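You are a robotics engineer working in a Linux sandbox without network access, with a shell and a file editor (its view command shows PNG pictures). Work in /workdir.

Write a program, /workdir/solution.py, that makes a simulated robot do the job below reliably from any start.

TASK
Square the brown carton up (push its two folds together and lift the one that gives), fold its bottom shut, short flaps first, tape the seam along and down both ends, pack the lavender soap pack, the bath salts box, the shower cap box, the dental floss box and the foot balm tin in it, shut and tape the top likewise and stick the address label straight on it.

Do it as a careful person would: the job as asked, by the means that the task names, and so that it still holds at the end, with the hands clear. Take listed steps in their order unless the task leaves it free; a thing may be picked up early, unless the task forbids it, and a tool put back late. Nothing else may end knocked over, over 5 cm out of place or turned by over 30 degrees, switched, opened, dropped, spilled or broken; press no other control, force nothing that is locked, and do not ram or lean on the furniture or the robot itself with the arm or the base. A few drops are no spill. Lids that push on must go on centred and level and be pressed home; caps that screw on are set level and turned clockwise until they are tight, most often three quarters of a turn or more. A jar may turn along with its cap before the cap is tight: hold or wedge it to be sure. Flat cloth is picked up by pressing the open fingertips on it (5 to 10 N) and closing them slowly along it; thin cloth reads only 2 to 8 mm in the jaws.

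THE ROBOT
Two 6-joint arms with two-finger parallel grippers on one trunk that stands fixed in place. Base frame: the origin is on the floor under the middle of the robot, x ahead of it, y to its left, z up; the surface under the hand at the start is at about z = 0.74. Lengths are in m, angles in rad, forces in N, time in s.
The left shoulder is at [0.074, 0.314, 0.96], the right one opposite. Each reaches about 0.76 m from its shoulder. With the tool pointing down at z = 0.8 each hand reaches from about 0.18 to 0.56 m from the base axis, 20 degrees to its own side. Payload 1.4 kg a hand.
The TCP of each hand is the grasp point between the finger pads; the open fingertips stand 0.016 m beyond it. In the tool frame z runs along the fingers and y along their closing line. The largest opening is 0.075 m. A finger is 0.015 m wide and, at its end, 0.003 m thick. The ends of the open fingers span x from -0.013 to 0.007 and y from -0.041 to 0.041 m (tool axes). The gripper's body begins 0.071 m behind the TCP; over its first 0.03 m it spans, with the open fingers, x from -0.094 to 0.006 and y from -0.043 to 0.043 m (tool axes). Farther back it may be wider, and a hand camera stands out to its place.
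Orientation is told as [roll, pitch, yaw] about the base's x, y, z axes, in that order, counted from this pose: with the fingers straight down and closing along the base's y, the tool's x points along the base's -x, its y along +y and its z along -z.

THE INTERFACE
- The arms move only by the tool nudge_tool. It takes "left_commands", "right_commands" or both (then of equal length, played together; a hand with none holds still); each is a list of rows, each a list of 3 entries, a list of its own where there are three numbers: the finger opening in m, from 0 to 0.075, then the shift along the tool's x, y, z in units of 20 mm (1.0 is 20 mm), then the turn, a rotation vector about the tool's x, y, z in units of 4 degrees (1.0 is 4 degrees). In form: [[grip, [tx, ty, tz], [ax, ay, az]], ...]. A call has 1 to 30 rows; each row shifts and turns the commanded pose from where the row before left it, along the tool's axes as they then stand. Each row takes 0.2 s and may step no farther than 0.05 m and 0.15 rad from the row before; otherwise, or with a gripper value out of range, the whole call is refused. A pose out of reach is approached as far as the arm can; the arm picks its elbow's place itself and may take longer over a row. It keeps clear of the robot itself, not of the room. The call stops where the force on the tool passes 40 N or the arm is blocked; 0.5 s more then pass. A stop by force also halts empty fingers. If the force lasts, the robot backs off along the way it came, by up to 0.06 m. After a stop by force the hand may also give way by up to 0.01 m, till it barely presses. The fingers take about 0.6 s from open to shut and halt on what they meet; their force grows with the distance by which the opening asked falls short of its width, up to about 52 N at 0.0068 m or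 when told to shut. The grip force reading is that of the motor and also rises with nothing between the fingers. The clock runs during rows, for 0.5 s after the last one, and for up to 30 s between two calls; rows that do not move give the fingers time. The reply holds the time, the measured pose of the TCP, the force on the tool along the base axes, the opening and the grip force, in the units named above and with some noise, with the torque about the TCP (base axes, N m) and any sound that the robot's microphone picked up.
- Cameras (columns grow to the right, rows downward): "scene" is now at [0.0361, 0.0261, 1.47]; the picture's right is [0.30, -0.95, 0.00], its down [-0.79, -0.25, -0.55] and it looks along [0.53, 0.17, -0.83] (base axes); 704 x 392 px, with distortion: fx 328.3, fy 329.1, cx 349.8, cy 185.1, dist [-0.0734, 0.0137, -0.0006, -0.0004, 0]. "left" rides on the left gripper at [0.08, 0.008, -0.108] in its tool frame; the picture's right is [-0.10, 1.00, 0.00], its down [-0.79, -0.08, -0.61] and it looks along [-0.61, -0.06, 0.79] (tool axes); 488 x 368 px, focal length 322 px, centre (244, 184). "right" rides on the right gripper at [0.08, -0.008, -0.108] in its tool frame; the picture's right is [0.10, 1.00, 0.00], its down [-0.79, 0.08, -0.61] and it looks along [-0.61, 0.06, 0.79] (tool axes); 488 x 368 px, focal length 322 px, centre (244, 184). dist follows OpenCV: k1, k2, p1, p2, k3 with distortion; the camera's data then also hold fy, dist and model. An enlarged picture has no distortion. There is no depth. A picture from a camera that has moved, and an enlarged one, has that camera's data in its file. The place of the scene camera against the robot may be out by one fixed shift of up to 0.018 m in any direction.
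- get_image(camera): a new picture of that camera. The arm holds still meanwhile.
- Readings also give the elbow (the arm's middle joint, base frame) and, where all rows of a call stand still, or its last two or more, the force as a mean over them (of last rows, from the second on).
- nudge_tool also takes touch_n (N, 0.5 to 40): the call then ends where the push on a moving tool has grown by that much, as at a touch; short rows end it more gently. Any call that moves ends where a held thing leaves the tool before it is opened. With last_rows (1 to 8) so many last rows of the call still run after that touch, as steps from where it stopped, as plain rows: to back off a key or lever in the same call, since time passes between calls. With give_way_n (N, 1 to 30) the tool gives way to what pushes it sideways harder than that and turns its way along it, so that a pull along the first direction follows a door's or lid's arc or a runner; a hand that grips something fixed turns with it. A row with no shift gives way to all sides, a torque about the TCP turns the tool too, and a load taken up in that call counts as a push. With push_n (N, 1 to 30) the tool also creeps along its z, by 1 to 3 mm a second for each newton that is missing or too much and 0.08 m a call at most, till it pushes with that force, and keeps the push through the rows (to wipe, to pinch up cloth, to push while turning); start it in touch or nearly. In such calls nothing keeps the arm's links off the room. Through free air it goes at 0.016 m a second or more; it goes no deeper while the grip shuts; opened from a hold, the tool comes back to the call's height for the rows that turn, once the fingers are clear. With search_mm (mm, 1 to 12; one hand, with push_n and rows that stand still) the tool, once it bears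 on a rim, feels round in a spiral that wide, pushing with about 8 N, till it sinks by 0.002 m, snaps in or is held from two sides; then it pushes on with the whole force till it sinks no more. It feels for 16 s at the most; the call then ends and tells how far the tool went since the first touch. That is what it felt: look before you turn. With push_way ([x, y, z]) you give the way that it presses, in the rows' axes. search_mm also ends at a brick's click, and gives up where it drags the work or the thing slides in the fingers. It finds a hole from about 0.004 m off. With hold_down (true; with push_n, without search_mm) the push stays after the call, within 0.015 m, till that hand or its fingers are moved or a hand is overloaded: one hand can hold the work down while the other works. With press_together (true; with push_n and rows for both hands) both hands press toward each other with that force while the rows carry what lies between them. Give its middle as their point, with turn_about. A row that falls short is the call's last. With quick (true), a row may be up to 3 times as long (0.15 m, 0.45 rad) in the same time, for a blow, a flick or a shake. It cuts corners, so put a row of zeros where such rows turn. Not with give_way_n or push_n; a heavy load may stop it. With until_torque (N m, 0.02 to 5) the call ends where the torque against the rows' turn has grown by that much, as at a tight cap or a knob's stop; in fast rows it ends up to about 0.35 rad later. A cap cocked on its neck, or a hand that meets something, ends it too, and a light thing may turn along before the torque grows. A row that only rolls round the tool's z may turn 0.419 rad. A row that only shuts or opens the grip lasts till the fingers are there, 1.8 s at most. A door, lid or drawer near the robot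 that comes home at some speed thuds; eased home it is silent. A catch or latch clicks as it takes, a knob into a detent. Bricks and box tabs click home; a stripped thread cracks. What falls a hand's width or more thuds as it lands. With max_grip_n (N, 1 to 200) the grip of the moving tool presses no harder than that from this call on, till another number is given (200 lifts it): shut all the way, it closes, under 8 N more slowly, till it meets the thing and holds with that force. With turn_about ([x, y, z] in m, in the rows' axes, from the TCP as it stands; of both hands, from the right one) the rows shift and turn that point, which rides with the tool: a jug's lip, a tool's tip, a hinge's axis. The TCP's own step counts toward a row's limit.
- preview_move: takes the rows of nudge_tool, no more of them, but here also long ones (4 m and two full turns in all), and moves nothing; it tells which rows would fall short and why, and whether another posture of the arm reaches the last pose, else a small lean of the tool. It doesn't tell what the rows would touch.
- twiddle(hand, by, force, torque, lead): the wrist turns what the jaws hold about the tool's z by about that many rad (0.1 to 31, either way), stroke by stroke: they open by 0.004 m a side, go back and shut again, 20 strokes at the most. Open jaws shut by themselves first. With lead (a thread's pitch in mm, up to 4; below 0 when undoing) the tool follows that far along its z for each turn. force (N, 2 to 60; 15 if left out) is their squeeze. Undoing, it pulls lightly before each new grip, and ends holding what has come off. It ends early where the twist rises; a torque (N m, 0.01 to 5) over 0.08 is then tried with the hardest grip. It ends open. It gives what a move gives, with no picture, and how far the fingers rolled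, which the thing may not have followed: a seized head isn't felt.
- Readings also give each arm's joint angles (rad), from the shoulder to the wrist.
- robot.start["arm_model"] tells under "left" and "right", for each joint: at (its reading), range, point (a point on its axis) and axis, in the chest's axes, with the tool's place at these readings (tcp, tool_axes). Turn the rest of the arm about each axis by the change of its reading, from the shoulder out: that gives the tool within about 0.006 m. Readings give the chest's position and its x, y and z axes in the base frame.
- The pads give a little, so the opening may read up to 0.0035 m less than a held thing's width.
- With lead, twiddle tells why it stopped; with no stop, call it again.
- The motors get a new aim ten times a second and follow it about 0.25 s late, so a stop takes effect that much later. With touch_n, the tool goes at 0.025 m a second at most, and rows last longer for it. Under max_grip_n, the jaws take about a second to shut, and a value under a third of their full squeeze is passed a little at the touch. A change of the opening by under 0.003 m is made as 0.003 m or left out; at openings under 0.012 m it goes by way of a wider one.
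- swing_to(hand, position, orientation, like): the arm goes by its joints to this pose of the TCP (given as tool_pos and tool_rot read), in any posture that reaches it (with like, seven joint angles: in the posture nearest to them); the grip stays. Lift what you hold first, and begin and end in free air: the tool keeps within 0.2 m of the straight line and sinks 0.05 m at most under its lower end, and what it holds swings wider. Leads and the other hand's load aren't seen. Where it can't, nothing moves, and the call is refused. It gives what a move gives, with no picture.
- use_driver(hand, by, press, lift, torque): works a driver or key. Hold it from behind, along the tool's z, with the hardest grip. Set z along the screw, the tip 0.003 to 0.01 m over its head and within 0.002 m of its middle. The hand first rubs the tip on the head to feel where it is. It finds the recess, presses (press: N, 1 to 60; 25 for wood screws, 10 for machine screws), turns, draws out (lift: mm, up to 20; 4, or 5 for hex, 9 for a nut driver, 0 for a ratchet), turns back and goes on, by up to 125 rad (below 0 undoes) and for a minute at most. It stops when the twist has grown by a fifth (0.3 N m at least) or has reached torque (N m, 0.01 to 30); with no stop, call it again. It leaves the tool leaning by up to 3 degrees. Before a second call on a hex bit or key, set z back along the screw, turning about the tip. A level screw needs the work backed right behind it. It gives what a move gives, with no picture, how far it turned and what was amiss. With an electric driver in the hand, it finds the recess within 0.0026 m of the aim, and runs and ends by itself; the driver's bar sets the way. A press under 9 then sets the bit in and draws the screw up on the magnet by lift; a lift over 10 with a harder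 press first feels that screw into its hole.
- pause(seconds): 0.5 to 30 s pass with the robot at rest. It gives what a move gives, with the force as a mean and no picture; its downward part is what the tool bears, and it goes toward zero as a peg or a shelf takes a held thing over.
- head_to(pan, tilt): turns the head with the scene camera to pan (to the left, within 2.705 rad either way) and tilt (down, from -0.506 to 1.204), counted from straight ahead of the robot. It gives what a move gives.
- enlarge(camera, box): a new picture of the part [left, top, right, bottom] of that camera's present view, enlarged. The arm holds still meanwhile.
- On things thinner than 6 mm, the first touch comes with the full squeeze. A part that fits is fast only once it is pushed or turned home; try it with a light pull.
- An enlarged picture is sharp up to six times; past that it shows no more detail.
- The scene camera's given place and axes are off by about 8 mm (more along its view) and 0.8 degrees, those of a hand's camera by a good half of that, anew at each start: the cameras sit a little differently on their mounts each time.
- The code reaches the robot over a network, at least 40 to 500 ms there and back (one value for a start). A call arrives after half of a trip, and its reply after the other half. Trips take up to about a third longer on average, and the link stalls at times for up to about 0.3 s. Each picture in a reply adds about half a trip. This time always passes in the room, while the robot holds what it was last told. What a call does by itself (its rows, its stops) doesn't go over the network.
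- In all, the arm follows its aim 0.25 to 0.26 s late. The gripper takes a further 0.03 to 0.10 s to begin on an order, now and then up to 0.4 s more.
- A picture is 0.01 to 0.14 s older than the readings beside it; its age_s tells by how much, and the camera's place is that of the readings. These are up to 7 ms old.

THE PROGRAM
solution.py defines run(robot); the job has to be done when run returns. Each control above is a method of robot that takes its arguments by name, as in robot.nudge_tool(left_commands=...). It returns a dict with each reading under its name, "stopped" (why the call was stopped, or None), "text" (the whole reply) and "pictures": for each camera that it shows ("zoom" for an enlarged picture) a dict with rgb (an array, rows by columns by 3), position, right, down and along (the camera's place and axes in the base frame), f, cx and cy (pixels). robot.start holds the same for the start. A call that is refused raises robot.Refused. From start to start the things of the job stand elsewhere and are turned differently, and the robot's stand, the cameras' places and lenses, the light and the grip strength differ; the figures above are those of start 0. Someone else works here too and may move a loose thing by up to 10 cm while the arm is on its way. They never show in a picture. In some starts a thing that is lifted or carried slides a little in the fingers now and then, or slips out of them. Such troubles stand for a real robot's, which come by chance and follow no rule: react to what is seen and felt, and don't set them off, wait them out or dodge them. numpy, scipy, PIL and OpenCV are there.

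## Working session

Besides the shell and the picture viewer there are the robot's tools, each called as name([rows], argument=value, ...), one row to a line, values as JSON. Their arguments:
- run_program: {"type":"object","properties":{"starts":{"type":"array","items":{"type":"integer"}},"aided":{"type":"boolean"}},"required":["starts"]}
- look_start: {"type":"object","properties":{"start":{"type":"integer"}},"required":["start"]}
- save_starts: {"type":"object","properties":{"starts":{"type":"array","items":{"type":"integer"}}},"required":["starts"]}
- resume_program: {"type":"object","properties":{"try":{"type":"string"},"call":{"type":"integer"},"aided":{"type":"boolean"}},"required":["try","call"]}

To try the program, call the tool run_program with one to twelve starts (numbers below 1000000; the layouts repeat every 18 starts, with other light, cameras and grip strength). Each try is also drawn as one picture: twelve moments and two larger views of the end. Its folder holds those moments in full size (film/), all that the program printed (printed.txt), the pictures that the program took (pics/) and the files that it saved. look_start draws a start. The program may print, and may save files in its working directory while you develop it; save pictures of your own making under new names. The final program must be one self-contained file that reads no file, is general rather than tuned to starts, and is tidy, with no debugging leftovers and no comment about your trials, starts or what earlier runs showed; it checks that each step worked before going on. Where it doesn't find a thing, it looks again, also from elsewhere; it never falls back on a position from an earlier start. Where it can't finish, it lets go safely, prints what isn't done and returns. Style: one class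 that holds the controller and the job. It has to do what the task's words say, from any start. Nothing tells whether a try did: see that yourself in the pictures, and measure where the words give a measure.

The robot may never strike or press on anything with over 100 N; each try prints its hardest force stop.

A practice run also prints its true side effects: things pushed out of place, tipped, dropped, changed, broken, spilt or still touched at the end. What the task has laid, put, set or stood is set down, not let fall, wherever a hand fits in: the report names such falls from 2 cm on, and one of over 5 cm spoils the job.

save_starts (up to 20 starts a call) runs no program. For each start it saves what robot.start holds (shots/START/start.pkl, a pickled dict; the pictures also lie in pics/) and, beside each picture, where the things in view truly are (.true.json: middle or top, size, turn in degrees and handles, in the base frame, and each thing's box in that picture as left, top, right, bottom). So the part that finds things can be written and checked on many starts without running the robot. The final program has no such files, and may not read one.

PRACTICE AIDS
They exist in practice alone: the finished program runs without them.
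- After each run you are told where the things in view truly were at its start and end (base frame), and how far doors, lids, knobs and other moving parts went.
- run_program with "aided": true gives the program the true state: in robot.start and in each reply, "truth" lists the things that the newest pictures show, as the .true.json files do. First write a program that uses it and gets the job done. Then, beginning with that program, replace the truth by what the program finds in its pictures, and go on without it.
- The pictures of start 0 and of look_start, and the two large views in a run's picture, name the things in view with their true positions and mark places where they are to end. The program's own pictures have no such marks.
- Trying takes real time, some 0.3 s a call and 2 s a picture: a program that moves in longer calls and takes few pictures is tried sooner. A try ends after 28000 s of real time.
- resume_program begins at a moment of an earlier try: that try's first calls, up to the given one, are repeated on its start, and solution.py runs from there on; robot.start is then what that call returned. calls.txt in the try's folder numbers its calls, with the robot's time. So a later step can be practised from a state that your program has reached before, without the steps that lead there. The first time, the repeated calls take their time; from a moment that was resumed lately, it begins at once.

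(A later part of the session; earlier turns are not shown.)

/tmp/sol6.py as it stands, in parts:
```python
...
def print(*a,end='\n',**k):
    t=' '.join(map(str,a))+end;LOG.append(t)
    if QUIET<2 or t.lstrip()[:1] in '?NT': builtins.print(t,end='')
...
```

View /workdir/v/bottom.png

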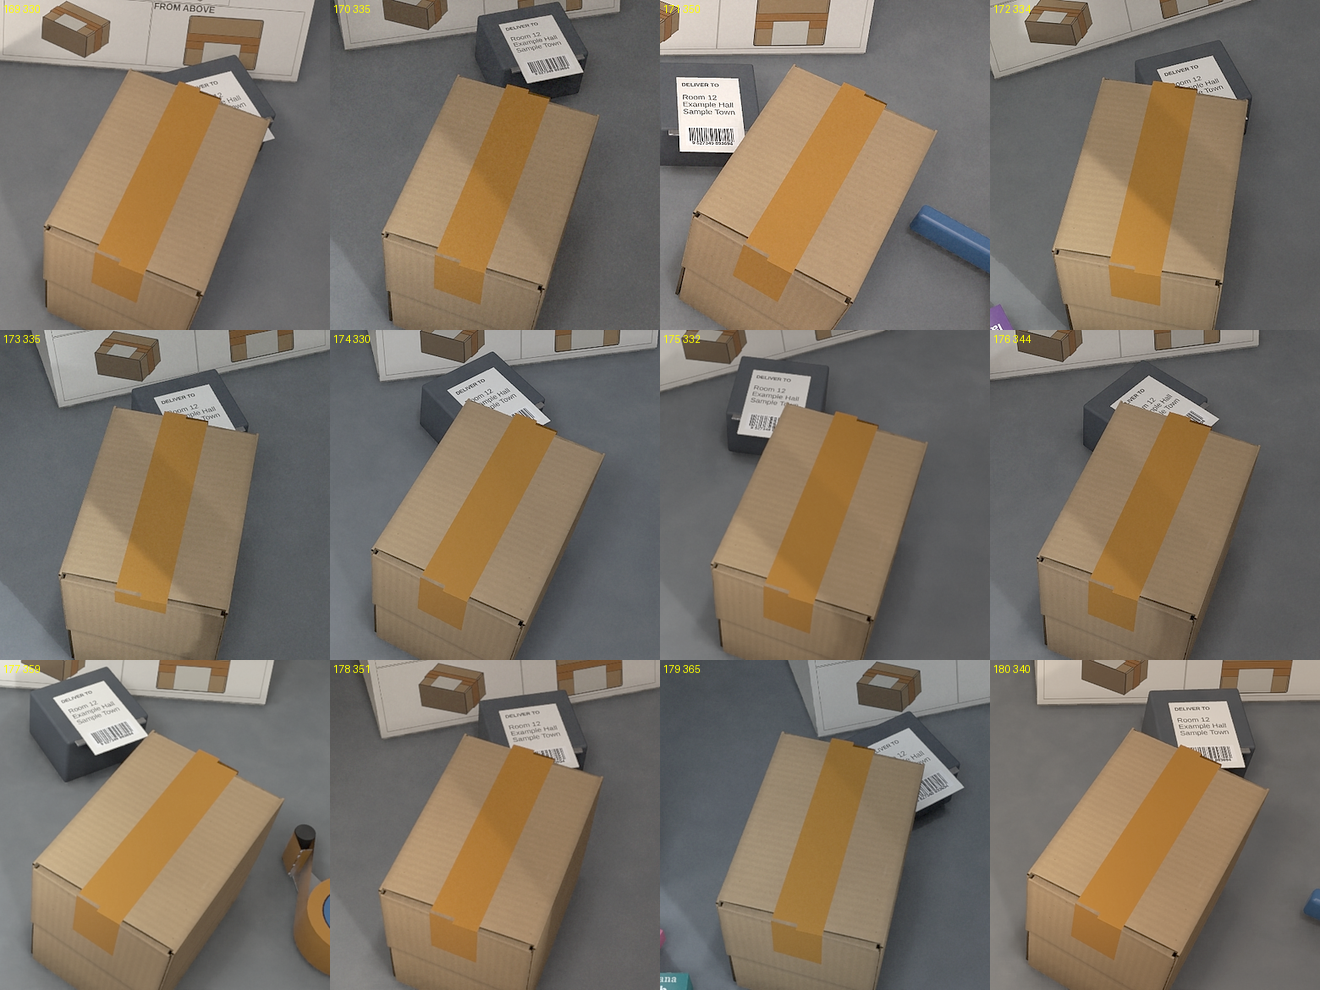

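View /workdir/v/packed.png

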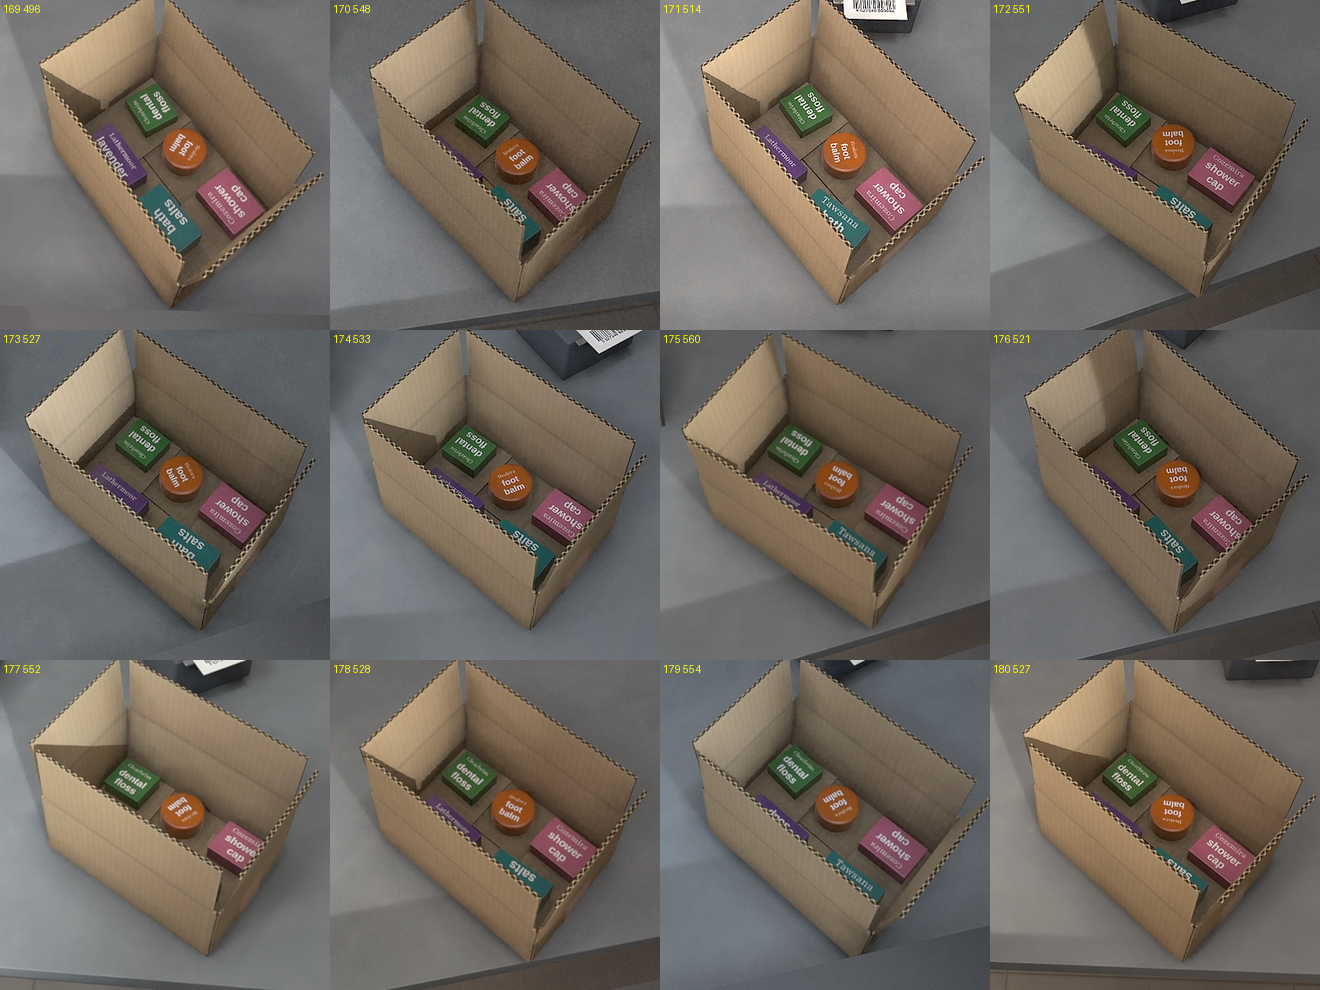

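View /workdir/v/top.png

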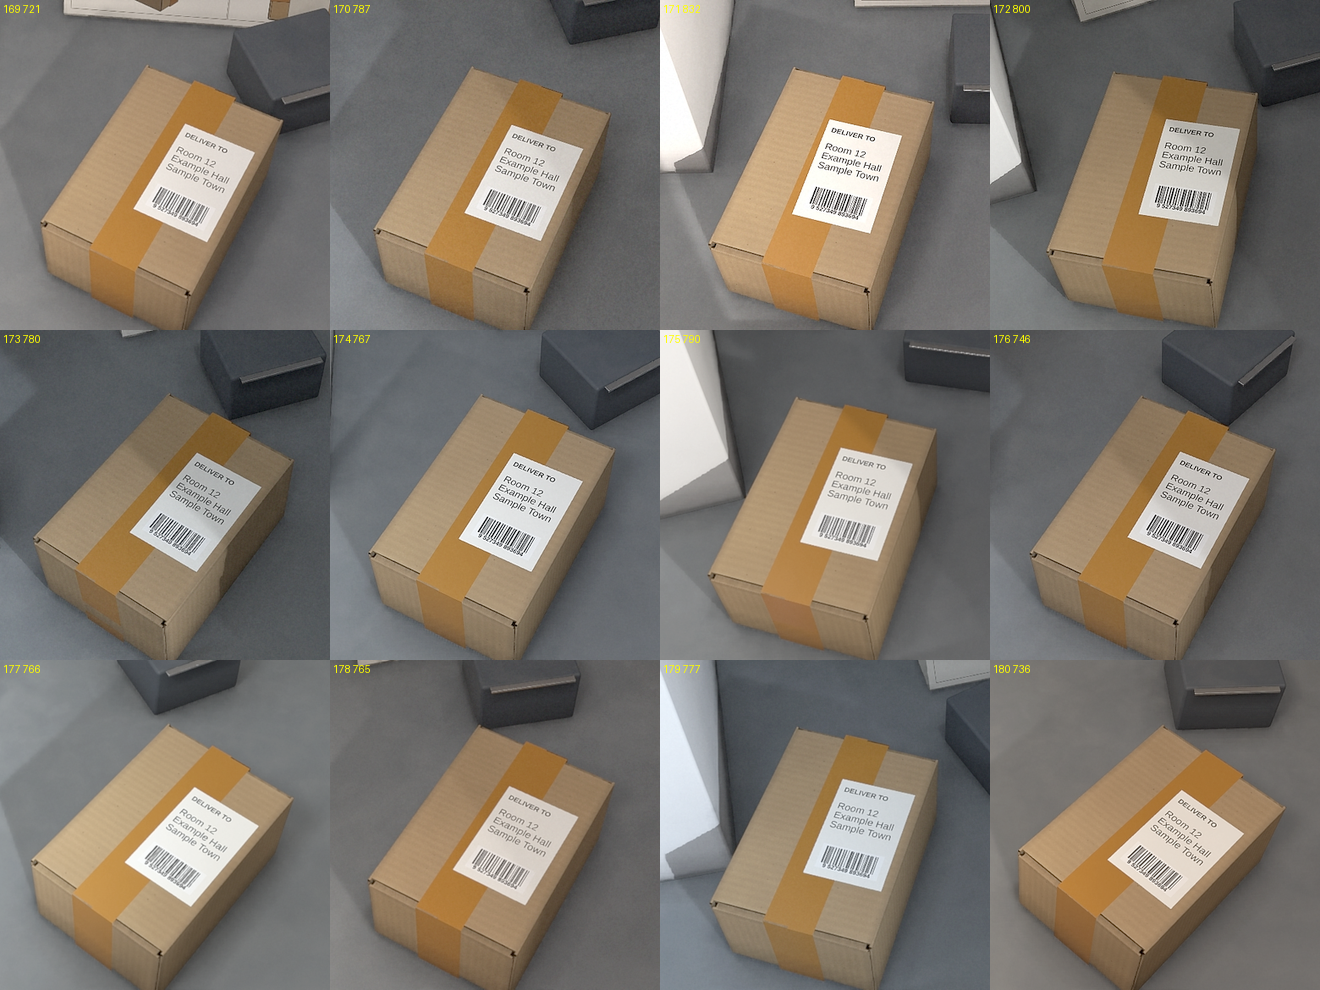

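```bash
cd /workdir && ls runs/146_start173 runs/146_start173/film && cat runs/146_start173/printed.txt && ls runs/146_start173/pics | grep png | awk -F_ '$1>=320 && $1<=400' | tr '\n' ' ' && echo && ls runs/146_start177/pics | grep png | awk -F_ '$1>=440 && $1<=580' | tr '\n' ' '; grep -n "def " solution.py | grep -i "tape\|tab" 
```

```text
runs/146_start173:
calls.txt
film
film.png
pics
printed.txt
solution.py

runs/146_start173/film:
00_0s.png
01_48s.png
02_89s.png
03_149s.png
04_263s.png
05_422s.png
06_609s.png
07_842s.png
08_1050s.png
09_1298s.png
10_1530s.png
11_1851s.png
The carton is packed, taped and labelled.
334_zoom.png 335_zoom.png 341_right.png 356_zoom.png 358_left.png 372_zoom.png 375_zoom.png 383_zoom.png 384_zoom.png 386_left.png 391_left.png 
445_zoom.png 446_zoom.png 448_left.png 458_zoom.png 460_left.png 469_zoom.png 470_zoom.png 472_left.png 484_zoom.png 486_left.png 491_left.png 500_zoom.png 501_zoom.png 502_zoom.png 505_left.png 516_zoom.png 518_left.png 523_left.png 532_zoom.png 533_zoom.png 534_zoom.png 537_left.png 542_left.png 551_zoom.png 552_zoom.png 554_right.png 563_zoom.png 567_zoom.png 86:def flat_pose(x, y, yaw, z=TABLE):
1055:    def on_table(self, points):
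2536:    def tape(self):
2568:    def taped(self):
2578:    def run_tape(self, seam, hold, second, change_x, third, fourth, last):
```

```bash
cd /workdir && ls v | head -80; ls *.md *.txt 2>/dev/null; ls src
```

```text
291_left.png
293_scene.png
294_zoom.png
311.png
411.png
a.png
b.png
bottom.png
c.png
m0.png
m1.png
m2.png
ov.png
ov2.png
packed.png
top.png
a_head.py
b_motion.py
c_finding.py
c_vision.py
d_square.py
e_fold.py
e_move.py
f_tape.py
g_pack.py
h_label.py
w_job.py
x_dev.py
```

```bash
cd /workdir && cat src/f_tape.py
```

```text
    # ---------------------------------------------------------------- carrying things

    def take(self, hand, name, grasp, opening):
        """Comes down on a thing that lies on the table, grips it and lifts it."""
        self.travel(hand, lifted(self.things[name] @ grasp, HOVER), opening)
        if not self.still_there(name, hand):
            raise Trouble(f'the {name} has been moved')
        self.homes.setdefault(name, self.things[name])
        goal = self.things[name] @ grasp
        self.follow(hand, lifted(goal, HOVER * vec(1, 0.8, 0.6, 0.4, 0.22, 0.1, 0.03, 0)))
        self.grip(hand, 0, max_grip_n=GOODS_GRIP if name in GOODS else 200)
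        self.carried[hand] = name, grasp, max(self.state[hand + '_grip_width'], 0.017)
        self.check_grip(hand)
        del self.room[name]
        self.held[hand] = balls_of(grasp, self.sizes.get(name))
        self.load[hand] = np.r_[Z, 0, 0, 0] if name in GOODS else np.r_[3.4 * Z, apply(inv(grasp), (0.02, 0, 0.028))]
        self.move(hand, raised(goal, 0.08), 0.015)
        self.check_grip(hand)

    def holding(self, hand):
        name, _, width = self.carried[hand]
        least, most = (width - 0.012, 0.072) if name in GOODS else (width - 0.002, 0.026)
        return least < self.state[hand + '_grip_width'] < most

    def check_grip(self, hand):
        if not self.holding(hand):
            raise Trouble(f'the {self.carried[hand][0]} is not between the fingers')

    def release(self, hand, opening):
        self.grip(hand, opening)
        self.carried[hand] = self.held[hand] = self.load[hand] = None

    def lay(self, hand, spot):
        """Sets what the hand carries down on the table."""
        name, grasp, _ = self.carried[hand]
        self.travel(hand, raised(spot @ grasp, 0.05))
        self.move(hand, raised(spot @ grasp, 0.002), 0.01)
        self.load[hand] = None
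        self.move(hand, spot @ grasp)
        self.check_grip(hand)
        self.release(hand, min(self.state[hand + '_grip_width'] + 0.038, OPEN))
        self.put(name, spot)
        self.move(hand, raised(spot @ grasp, 0.08))

    # ---------------------------------------------------------------- the tape gun

    def carrying_ranges(self):
        """The grasps to choose from. After a mishap the gun may lie any way round."""
        return [(-0.09, -0.055), (-25, 45), (-1, 1)] if self.failures else [(-0.09, -0.055), (10, 45)]

    def carrying_rate(self, spot, along, tilt, flip=0):
        body = [(T, half - 0.005) for T, half in GUN_BLOCKS[1:] if self.failures]
        room = np.min([self.rate('right', around(T @ carrying(along, tilt, flip)), ('tips', 'gun'), opening=0.06,
                                 other=False, more=placed(T, body)) for T in (self.things['gun'], spot)], 0)
        awkward = 0.1 * np.abs(along + 0.062) + 1e-4 * np.abs(tilt - 20) + 0.006 * (flip > 0)
        return np.minimum(room, 0.018) - awkward[:, 0]

    def gun_lies_at(self, spot):
        change = inv(spot) @ self.find('gun')
        return np.linalg.norm(place(change)) < 0.025 and abs(yaw_of(change)) < 12

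    def move_gun(self, spot):
        """Takes the gun to a place on the table and makes sure that it lies there."""
        if self.gun_lies_at(spot):
            return
        choice, rate = self.search(partial(self.carrying_rate, spot), self.carrying_ranges(), 0.015)
        print('!carry', np.round(choice, 3), r1([rate]))
        self.demand(rate + 0.01, 'take the tape gun')
        self.take('right', 'gun', carrying(*choice), 0.06)
        self.lay('right', spot)
        self.park('right')
        if not self.gun_lies_at(spot):
            raise Trouble('the tape gun does not lie where it should')

    def taking_rate(self, spot):
        return self.rate('right', around(spot @ TAPING), ('tips', 'gun'), opening=0.06, other=False)

    def turning_place(self):
        """A free place where the gun can be laid down with the one grasp and taken with the other."""
        carton, = placed(self.carton, [self.hull()])

        def rating(x, y, yaw, *choice):
            spot = self.table @ flat_pose(x, y, yaw, 0)
            points = apply(spot, GUN_BALLS[:, :3])
            gaps = np.min([self.free_space(points, ('gun',)), self.on_table(points).min((-1, -2)),
                           block_distance(carton, points).min((-1, -2))], 0)
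            room = np.minimum(self.taking_rate(spot), gaps - 0.02)
            return np.minimum(room, 0.018) + self.carrying_rate(spot, *choice) - 0.05 * points[..., 1].max((-1, -2))

        choice, rate = self.search(rating, [(-0.3, 0.1), (-0.78, -0.35), (-130, 130)] + self.carrying_ranges(), 0.05)
        print('!park', np.round(choice, 3), r1([rate]))
        return self.table @ flat_pose(*choice[:3], 0)

    def lay_gun_ready(self):
        """Unless the gun can be taken for taping as it lies, and lies out of the way, turns it round."""
        if self.taking_rate(self.things['gun']) < 0.008 or self.things['gun'][1, 3] > -0.5:
            self.move_gun(self.turning_place())
        self.homes.setdefault('gun', self.things['gun'])

    def put_gun_back(self):
        """Lays the gun where it lay at first, by way of another place where one grasp will not do."""
        if self.search(partial(self.carrying_rate, self.homes['gun']), self.carrying_ranges(), 0.015)[1] < -0.008:
            self.move_gun(self.turning_place())
        self.move_gun(self.homes['gun'])

    def taping_poses(self, carton, press_x, press_tilt, hold_x, azimuth, tilt, spin):
        """The seam, and where the left hand first presses the flaps shut and later holds the carton down."""
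        seam = seam_of(carton)
        return seam, pressing(seam, press_x, 0, 0, press_tilt), pressing(seam, hold_x, 0.052, azimuth, tilt, spin)

    def taping_rate(self, shunned, carton, first, second, change_x, third, fourth, last, *left):
        seam, press, hold = self.taping_poses(carton, *left)
        box = [block((-0.1135, -0.0785, -0.2), (0.1135, 0.0785, 0), seam)]
        keys = [(0.15, -TAIL, first), (0.15, -TAIL, first), (ROLLED, 0.02, first), (0.105, 0.012, second),
                (change_x, 0.012, third), (-0.08, 0.012, fourth), (-0.1135, 0.012, fourth),
                (-ROLLED, -LAST_TAIL, last), (-ROLLED - 0.015, -LAST_TAIL, CUTTING)]
        gun = gun_at(seam, *glide(keys, (1, 1, 1, 2, 2, 1, 1, 2))) @ TAPING
        presses, holds = raised(press, vec(0, 0.08)), joined(hold, lifted(hold))
        options = dict(ignore=('gun',), opening=HANDLE_WIDTH, held=balls_of(TAPING))
        holding = inverse('left', holds)[0]
        room = np.min([self.rate('left', joined(presses, holds), ('tips', 'gun'), -SHUTTING * Z, opening=0.05,
                                 other=False, more=box),
                       self.rate('right', gun[:, :5], other=inverse('left', press)[0], **options),
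                       self.rate('right', gun[:, 4:5], other=holding[:, 1:], **options),
                       self.rate('right', gun[:, 4:], other=holding[:, :1], **options),
                       self.rate('right', gun[:, 7:9], push=roller_push(seam, vec(-2, ALONG_WALL), vec(-ALONG_TOP, -2)),
                                 other=False, **options)], 0)
        arm, radii = arm_balls('left', holding[:, :1], 0)
        handle = apply(gun[:, 5:] @ inv(TAPING), GUN_BALLS[:1, :3])
        gaps = ball_gap(arm[..., 3:12, :], radii[3:12], handle, GUN_BALLS[:1, 3])
        room = np.minimum(room, gaps.min(-1) - HANDLE_ROOM)
        along = vec(0, -6, -3, 0, 0, 0, 0, -2, 6, 6, 0)
        pushes = roller_push(seam, along, vec(0, 0, -6, -8, -8, -8, -8, -8, -2, 0, 0))
        for left_pose, force, part in ((press, SHUTTING, slice(5)), (hold, HOLD_DOWN, slice(4, None))):
            gap = commanded_gap(left_pose, counter_push(seam, along[part], force), gun[:, part], pushes[..., part, :])
            room = np.minimum(room, gap - 0.018)
        if not self.packed:
            corners = [self.corner_rate('right', carton @ spun(Y, 180), wall, end) for wall in (FRONT, BACK)
                       for end in (-1, 1)]
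            room = np.minimum(room, np.max(corners, 0) + 0.004)
        askew = np.maximum(np.abs(wrap(yaw_of(carton) + 47, 180)) - 18, 0)
        close = 0 if self.faces_column() else np.maximum(0.43 - carton[..., 0, 3], 0)
        arm, radii = arm_balls('right', inverse('right', around(self.things['gun'] @ TAPING))[0], 0.06)
        cramped = np.maximum(0.018 - (block_distance(box[0], arm) - radii).min((-1, -2)), 0)[..., None]
        awkward = 0.2 * close + 5e-4 * askew + 0.06 * edgewise(hold) + 0.7 * cramped
        for other in shunned:
            awkward = awkward + 0.2 * np.maximum(0.1 - apart(carton, other, 0.005), 0)
        if not self.packed:
            # Held down at a corner, the empty carton swings round when the roller pushes.
            awkward = awkward + 0.08 * np.maximum(-0.045 - left[2], 0)
        return np.minimum(room, 0.016) - (awkward + 3e-5 * (left[1] + left[4] + np.abs(first - 92))
                                          + 1e-5 * (np.abs(first - second) + np.abs(second - third)))[:, 0]

    def roller(self, seam):
        return apply(inv(seam) @ self.tool('right') @ inv(TAPING), ROLLER)

    def roll(self, seam, point, pitch, push, steered):
        """Takes the roller on to a point in the seam's frame with a push, which the left hand helps the carton to bear.

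        The roller is steered across the seam and in the given further ways.
        """
        start, goal = self.rolling[:7], np.r_[point, push, pitch]
        stages = int(np.ceil(max(*np.abs(goal - start) / np.r_[[0.012] * 3, [1.5] * 3, 7], 1)))
        gains = 0.4 * Y + 0.6 * np.abs(steered)
        for stage in range(1, stages + 1):
            miss = np.clip(self.rolling[:3] - self.roller(seam), -0.012, 0.012)
            trim = self.rolling[7:] * np.where(gains + (np.abs(push) < 2), 1, 0.75) + gains * miss
            aim = np.r_[start + (goal - start) * stage / stages, np.clip(trim, -TRIMS, TRIMS)]
            values, self.rolling = np.linspace(self.rolling, aim, 4)[1:], aim
            poses = gun_at(seam @ pose(values[:, :3] + values[:, 7:]), 0, 0, values[:, 6]) @ TAPING
            steps = {'right': self.steps('right', poses, 0, roller_push(seam, values[:, 3], values[:, 5]))}
            if self.bearing:
                steps['left'] = self.steps('left', [self.aimed('left')] * 3,
                                           push=counter_push(seam, values[:, 3], self.bearing))
            self.play(steps)
            self.sounds += [(sound, *self.roller(seam)[::2])
                            for sound in ('rip', 'snap') if sound in self.state['text']]
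            self.rollrep(seam)

    def roller_offset(self, seam):
        """How far the roller lies beside the seam. The left hand's camera sees both between its fingers."""
        picture, shares = self.hand_picture('left'), np.linspace(0, 1, 40) ** 1.5
        _, saturation, brightness = colours(picture['rgb'])

        def pixels(near, far):
            return project(picture, apply(seam, vec(-0.08 + 0.19 * shares, near + (far - near) * shares, 0)))

        def darkness(*ends):
            left, middle, right = (sample(brightness, pixels(*ends) + (gap, 0)) for gap in (-4, 0, 4))
            return np.clip(np.minimum(left, right) - middle, 0, 0.25).mean(-1)

        grid = np.meshgrid(np.arange(-0.008, 0.008, 0.0005), np.arange(-0.02, 0.02, 0.0005))
        nears, fars = (part.reshape(-1, 1) for part in grid)
        best = darkness(nears, fars).argmax()
        card = np.median([sample(saturation, pixels(nears[best, None], fars[best]) + (gap, 0)) for gap in (-8, 8)])
        across = np.arange(-0.07, 0.04, 0.001)
        band = project(picture, apply(seam, vec(0.138, fars[best] + across, np.linspace(0.002, 0.016, 10)[:, None])))
        edges = np.correlate((sample(saturation, band) > 1.6 * card).mean(0), np.repeat([-1, 1], 10) / 10, 'same')
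        offset = across[10 + edges[10:-10].argmax()] + TAPE_WIDTH / 2
        print('!offset', r1([offset, nears[best, 0], fars[best, 0]]), r1([darkness(nears[best, None], fars[best])[0], edges[10:-10].max()], 100))
        return offset if darkness(nears[best, None], fars[best]) > 0.05 and edges[10:-10].max() > 0.25 else 0.0

    def line_up(self, seam, pitch):
        """Brings the roller to the seam's far end. Gives the line that the hand follows to keep it on the seam."""
        self.travel('right', gun_at(seam, 0.15, 0, pitch) @ TAPING)
        self.rolling, self.sounds, shift = np.r_[0.15, 0, 0, 0, 0, 0, pitch, 0, 0, 0], [], 0.0
        for _ in range(3):
            self.check_grip('right')
            self.roll(seam, (0.15, -shift, 0), pitch, 0 * X, X + Z)
            error = self.roller_offset(seam) - self.roller(seam)[1]
            change, shift = error - shift, error
            if abs(shift) > 0.018 + 0.005 * self.failures:
                raise Trouble('the tape gun has shifted in the fingers')
            if abs(change) < 0.006:
                break
        self.rolling[1] += shift
        return seam @ moved(0, -shift, 0)

    def steer_from(self, point):
        """Takes a point as the one to which the roller is steered, without changing the command."""
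        self.rolling[7:] += self.rolling[:3] - point
        self.rolling[:3] = point

    def roll_up(self, seam, pitch):
        """Rolls gently up the end wall till the roller sinks in at its edge, and lifts it over lest it jump."""
        level = self.roller(seam)[0]
        for _ in range(16):
            x, _, z = self.roller(seam)
            if x < level - 0.003:
                self.steer_from(vec(x, 0, z))
                break
            self.roll(seam, self.rolling[:3] + 0.003 * Z, pitch, -GENTLY * X, Z)
        else:
            raise Trouble('the tape gun does not get up the wall')
        if x > level - 0.018:
            self.rolling[7] = 0
            self.roll(seam, (x, 0, z), pitch, 0 * X, Z)
            for x in (x, level - 0.019, level - 0.019):
                self.roll(seam, (x, 0, z + 0.008), pitch, 0 * X, X + Z)
        self.roll(seam, (x, 0, ROLLER_RADIUS), pitch, -ALONG_TOP * Z, X)

    def roll_down(self, seam, pitch):
        """Rolls gently along the top till the roller has dropped round its end."""
        level = self.roller(seam)[2]
        for _ in range(20):
            _, aside, sunk = level * Z - self.roller(seam)
            if abs(aside) > 0.013:
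                break
            if sunk > 0.018:
                return self.steer_from(vec(-ROLLED, 0, level - sunk))
            step = -0.004 * X if sunk < 0.005 else vec(-0.002, 0, -0.003)
            self.roll(seam, self.rolling[:3] + step, pitch, 1.2 * X * (sunk > 0.011) - GENTLY * Z, X * (sunk < 0.005))
        raise Trouble('the tape gun does not get round the corner')

    def flap_left_open(self):
        """Tells whether the left hand's camera sees card where a long flap would be if it stood upright."""
        picture = self.hand_picture('left')
        beside = picture['clear'] * (cv2.dilate(silhouette(picture, self.panels()), np.ones((31, 31))) == 0)
        areas = [beside * (silhouette(picture, [flap]) > 0) for flap in placed(self.carton, carton_panels(90.0)[4:8:2])]
        print('!open', [(int(area.sum()), round(100 * (picture['card'] * area).sum() / (area.sum() + 500))) for area in areas])
        return any((picture['card'] * area).sum() > 0.27 * (area.sum() + 500) for area in areas)

    def press_shut(self, left):
        """Presses both long flaps down, each with one fingertip of the left hand, and keeps them so."""
        for _ in range(3):
            self.travel('left', raised(self.taping_poses(self.carton, *left)[1], 0.08), OPEN)
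            self.glance('left')
            press, rest = self.taping_poses(self.carton, *left)[1], self.flaps[UPPER, ::2].copy()
            if rest.min() < LEAST_CREASE:
                break
            hover = pose(0.048 * Z - self.carton[:3, 1] * FLAP / 2 * np.diff(np.sin(rest * DEG))) @ press
            self.move('left', hover, 0.01)
            self.play({'left': [self.steps('left', [between(hover, press, k)], OPEN - 0.041 * k,
                                           -Z * min(SHUTTING, 2 + 26 * k))[0] for k in np.linspace(0, 1, 14)]})
            self.flaps[UPPER, ::2] = 90
            share, = self.survey([self.scene_picture(place(self.carton), 0.22)], (0.008, 0.008, 0), (0, 0, 3))
            self.rep('shut',0)
            shut = (share > 0.7 and self.state['left_grip_width'] < 0.0365
                    and (rest.min() > 48 or not self.flap_left_open()))
            self.flaps[UPPER, ::2] = rest.clip(52)
            if shut:
                return
            print('?press', share)
            self.follow('left', raised(self.aimed('left'), np.linspace(0, 0.09, 12)))
            self.look_over(8)
        raise Trouble('the long flaps do not go down together')

    def tape(self):
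        """Shuts the long flaps and runs one strip of tape up the one end, along the seam and down the other."""
        for wall in (FRONT, BACK):
            if self.flaps[UPPER, wall] < LEAST_CREASE + 2:
                self.crease(wall)
        if self.taking_rate(self.things['gun']) < 0:
            self.move_gun(self.turning_place())
        shunned = []
        while True:
            choice = self.arrange(partial(self.taping_rate, shunned), TAPING_RANGES, 0.005)
            if self.packed or len(shunned) > 2 or self.room_to_turn() > 0.001 - 0.002 * len(shunned):
                break
            shunned.append(self.carton)
        first, second, change_x, third, fourth, last, *left = choice
        self.park('left')
        self.take('right', 'gun', TAPING, 0.06)
        self.press_shut(left)
        seam, _, hold = self.taping_poses(self.carton, *left)
        seam = self.line_up(seam, first)
        try:
            self.bearing = SHUTTING
            self.run_tape(seam, hold, second, change_x, third, fourth, last)
        finally:
            self.lift_gun(seam)
            self.bearing = 0
        self.ease_off('left')
        self.park('left')
        self.lay('right', self.things['gun'])
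        self.look_over()
        if not (self.is_shut() and self.taped()):
            raise Trouble('the tape does not cover the seam')

    def taped(self):
        """Tells whether the tape was heard to run unbroken, and the whole seam is deeper in colour than bare card."""
        seam = seam_of(self.carton)
        picture = self.scene_picture(place(seam), 0.16)
        points = vec(np.linspace(-0.1, 0.1, 21)[:, None], vec(-0.01, 0.01, -0.05, 0.05), 0)
        saturation = sample(colours(picture['rgb'])[1], project(picture, apply(seam, points)))
        print('!taped', r1(saturation[:, :2].min(1) / np.median(saturation[:, 2:]), 10))
        print('!tail', r1(sample(colours(picture['rgb'])[1], project(picture, apply(seam, vec(-.1135, vec(0, .05), -np.arange(.01, .08, .01)[:, None])))).T / np.median(saturation[:, 2:]), 10))
        tails = {np.sign(x) for sound, x, z in self.sounds if sound == 'rip' and z < -0.03}
        return ((saturation[:, :2] > 1.3 * np.median(saturation[:, 2:])).all() and len(tails) == 2
                and not any(sound == 'snap' and z > -0.03 for sound, x, z in self.sounds))

    def run_tape(self, seam, hold, second, change_x, third, fourth, last):
        first, top, end = self.rolling[6], ROLLER_RADIUS * Z, vec(-ROLLED, 0, -LAST_TAIL)
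        self.roll(seam, (0.145, 0, -TAIL), first, 0 * X, X + Z)
        self.roll(seam, (ROLLED + 0.002, 0, -TAIL), first, 0 * X, X + Z)
        self.roll(seam, (ROLLED, 0, -TAIL), first, -ALONG_WALL * X, Z)
        self.roll(seam, (ROLLED, 0, -0.018), first, -ALONG_WALL * X, Z)
        if not self.sounds:
            raise Trouble('the tape does not take on the wall')
        self.roll(seam, (ROLLED, 0, -0.012), first, -GENTLY * X, Z)
        self.roll_up(seam, first)
        self.roll(seam, top + 0.08 * X, second, -ALONG_TOP * Z, X)
        self.roll(seam, top + change_x * X, third, -ALONG_TOP * Z, X)
        self.flaps[UPPER, ::2], self.bearing = 90, 0
        self.ease_off('left')
        self.travel('left', lifted(hold), HOLD_OPENING)
        self.press_on('left', hold)
        self.bearing = HOLD_DOWN
        self.rep('hold',0)
        self.roll(seam, top - 0.08 * X, fourth, -ALONG_TOP * Z, X)
        self.roll(seam, top - 0.094 * X, fourth, -GENTLY * Z, X)
        self.roll_down(seam, fourth)
        self.roll(seam, self.rolling[:3] - 0.012 * Z, fourth, ALONG_WALL * X, Z)
        self.roll(seam, end, last, ALONG_WALL * X, Z)
        for pitch in np.arange(last + 6, CUTTING, 5):
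            self.roll(seam, end, pitch, ALONG_WALL * X, Z)
            if 'snap' in self.state['text']:
                break
        self.rep('cut',0)

    def lift_gun(self, seam):
        """Takes the roller off the carton, from wherever it has got to."""
        if not self.holding('right'):
            return
        (x, _, z), pitch = self.rolling[:3], self.rolling[6]
        self.roll(seam, (x, 0, z), pitch, 0 * X, Z)
        self.roll(seam, (x + 0.024 * np.sign(x), 0, z) if z < 0.008 else (x, 0, z + 0.02), pitch, 0 * X, Z)
        self.move('right', raised(self.aimed('right'), min(0.05 - z, 0.1)), 0.012)
```

```bash
cd /workdir && python3 - <<'E'
from PIL import Image
import numpy as np
fs=['runs/146_start173/pics/335_zoom.png','runs/146_start173/pics/356_zoom.png','runs/146_start177/pics/469_zoom.png','runs/146_start177/pics/563_zoom.png','runs/146_start177/pics/491_left.png','runs/146_start177/pics/542_left.png']
W=Image.new('RGB',(1500,900))
for k,f in enumerate(fs):
    im=Image.open(f).convert('RGB');print(f,im.size);im.thumbnail((500,450));W.paste(im,(k%3*500,k//3*450))
W.save('v/a.png')
E
```

```text
runs/146_start173/pics/335_zoom.png (704, 390)
runs/146_start173/pics/356_zoom.png (704, 390)
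runs/146_start177/pics/469_zoom.png (704, 390)
runs/146_start177/pics/563_zoom.png (704, 390)
runs/146_start177/pics/491_left.png (488, 368)
runs/146_start177/pics/542_left.png (488, 368)
```

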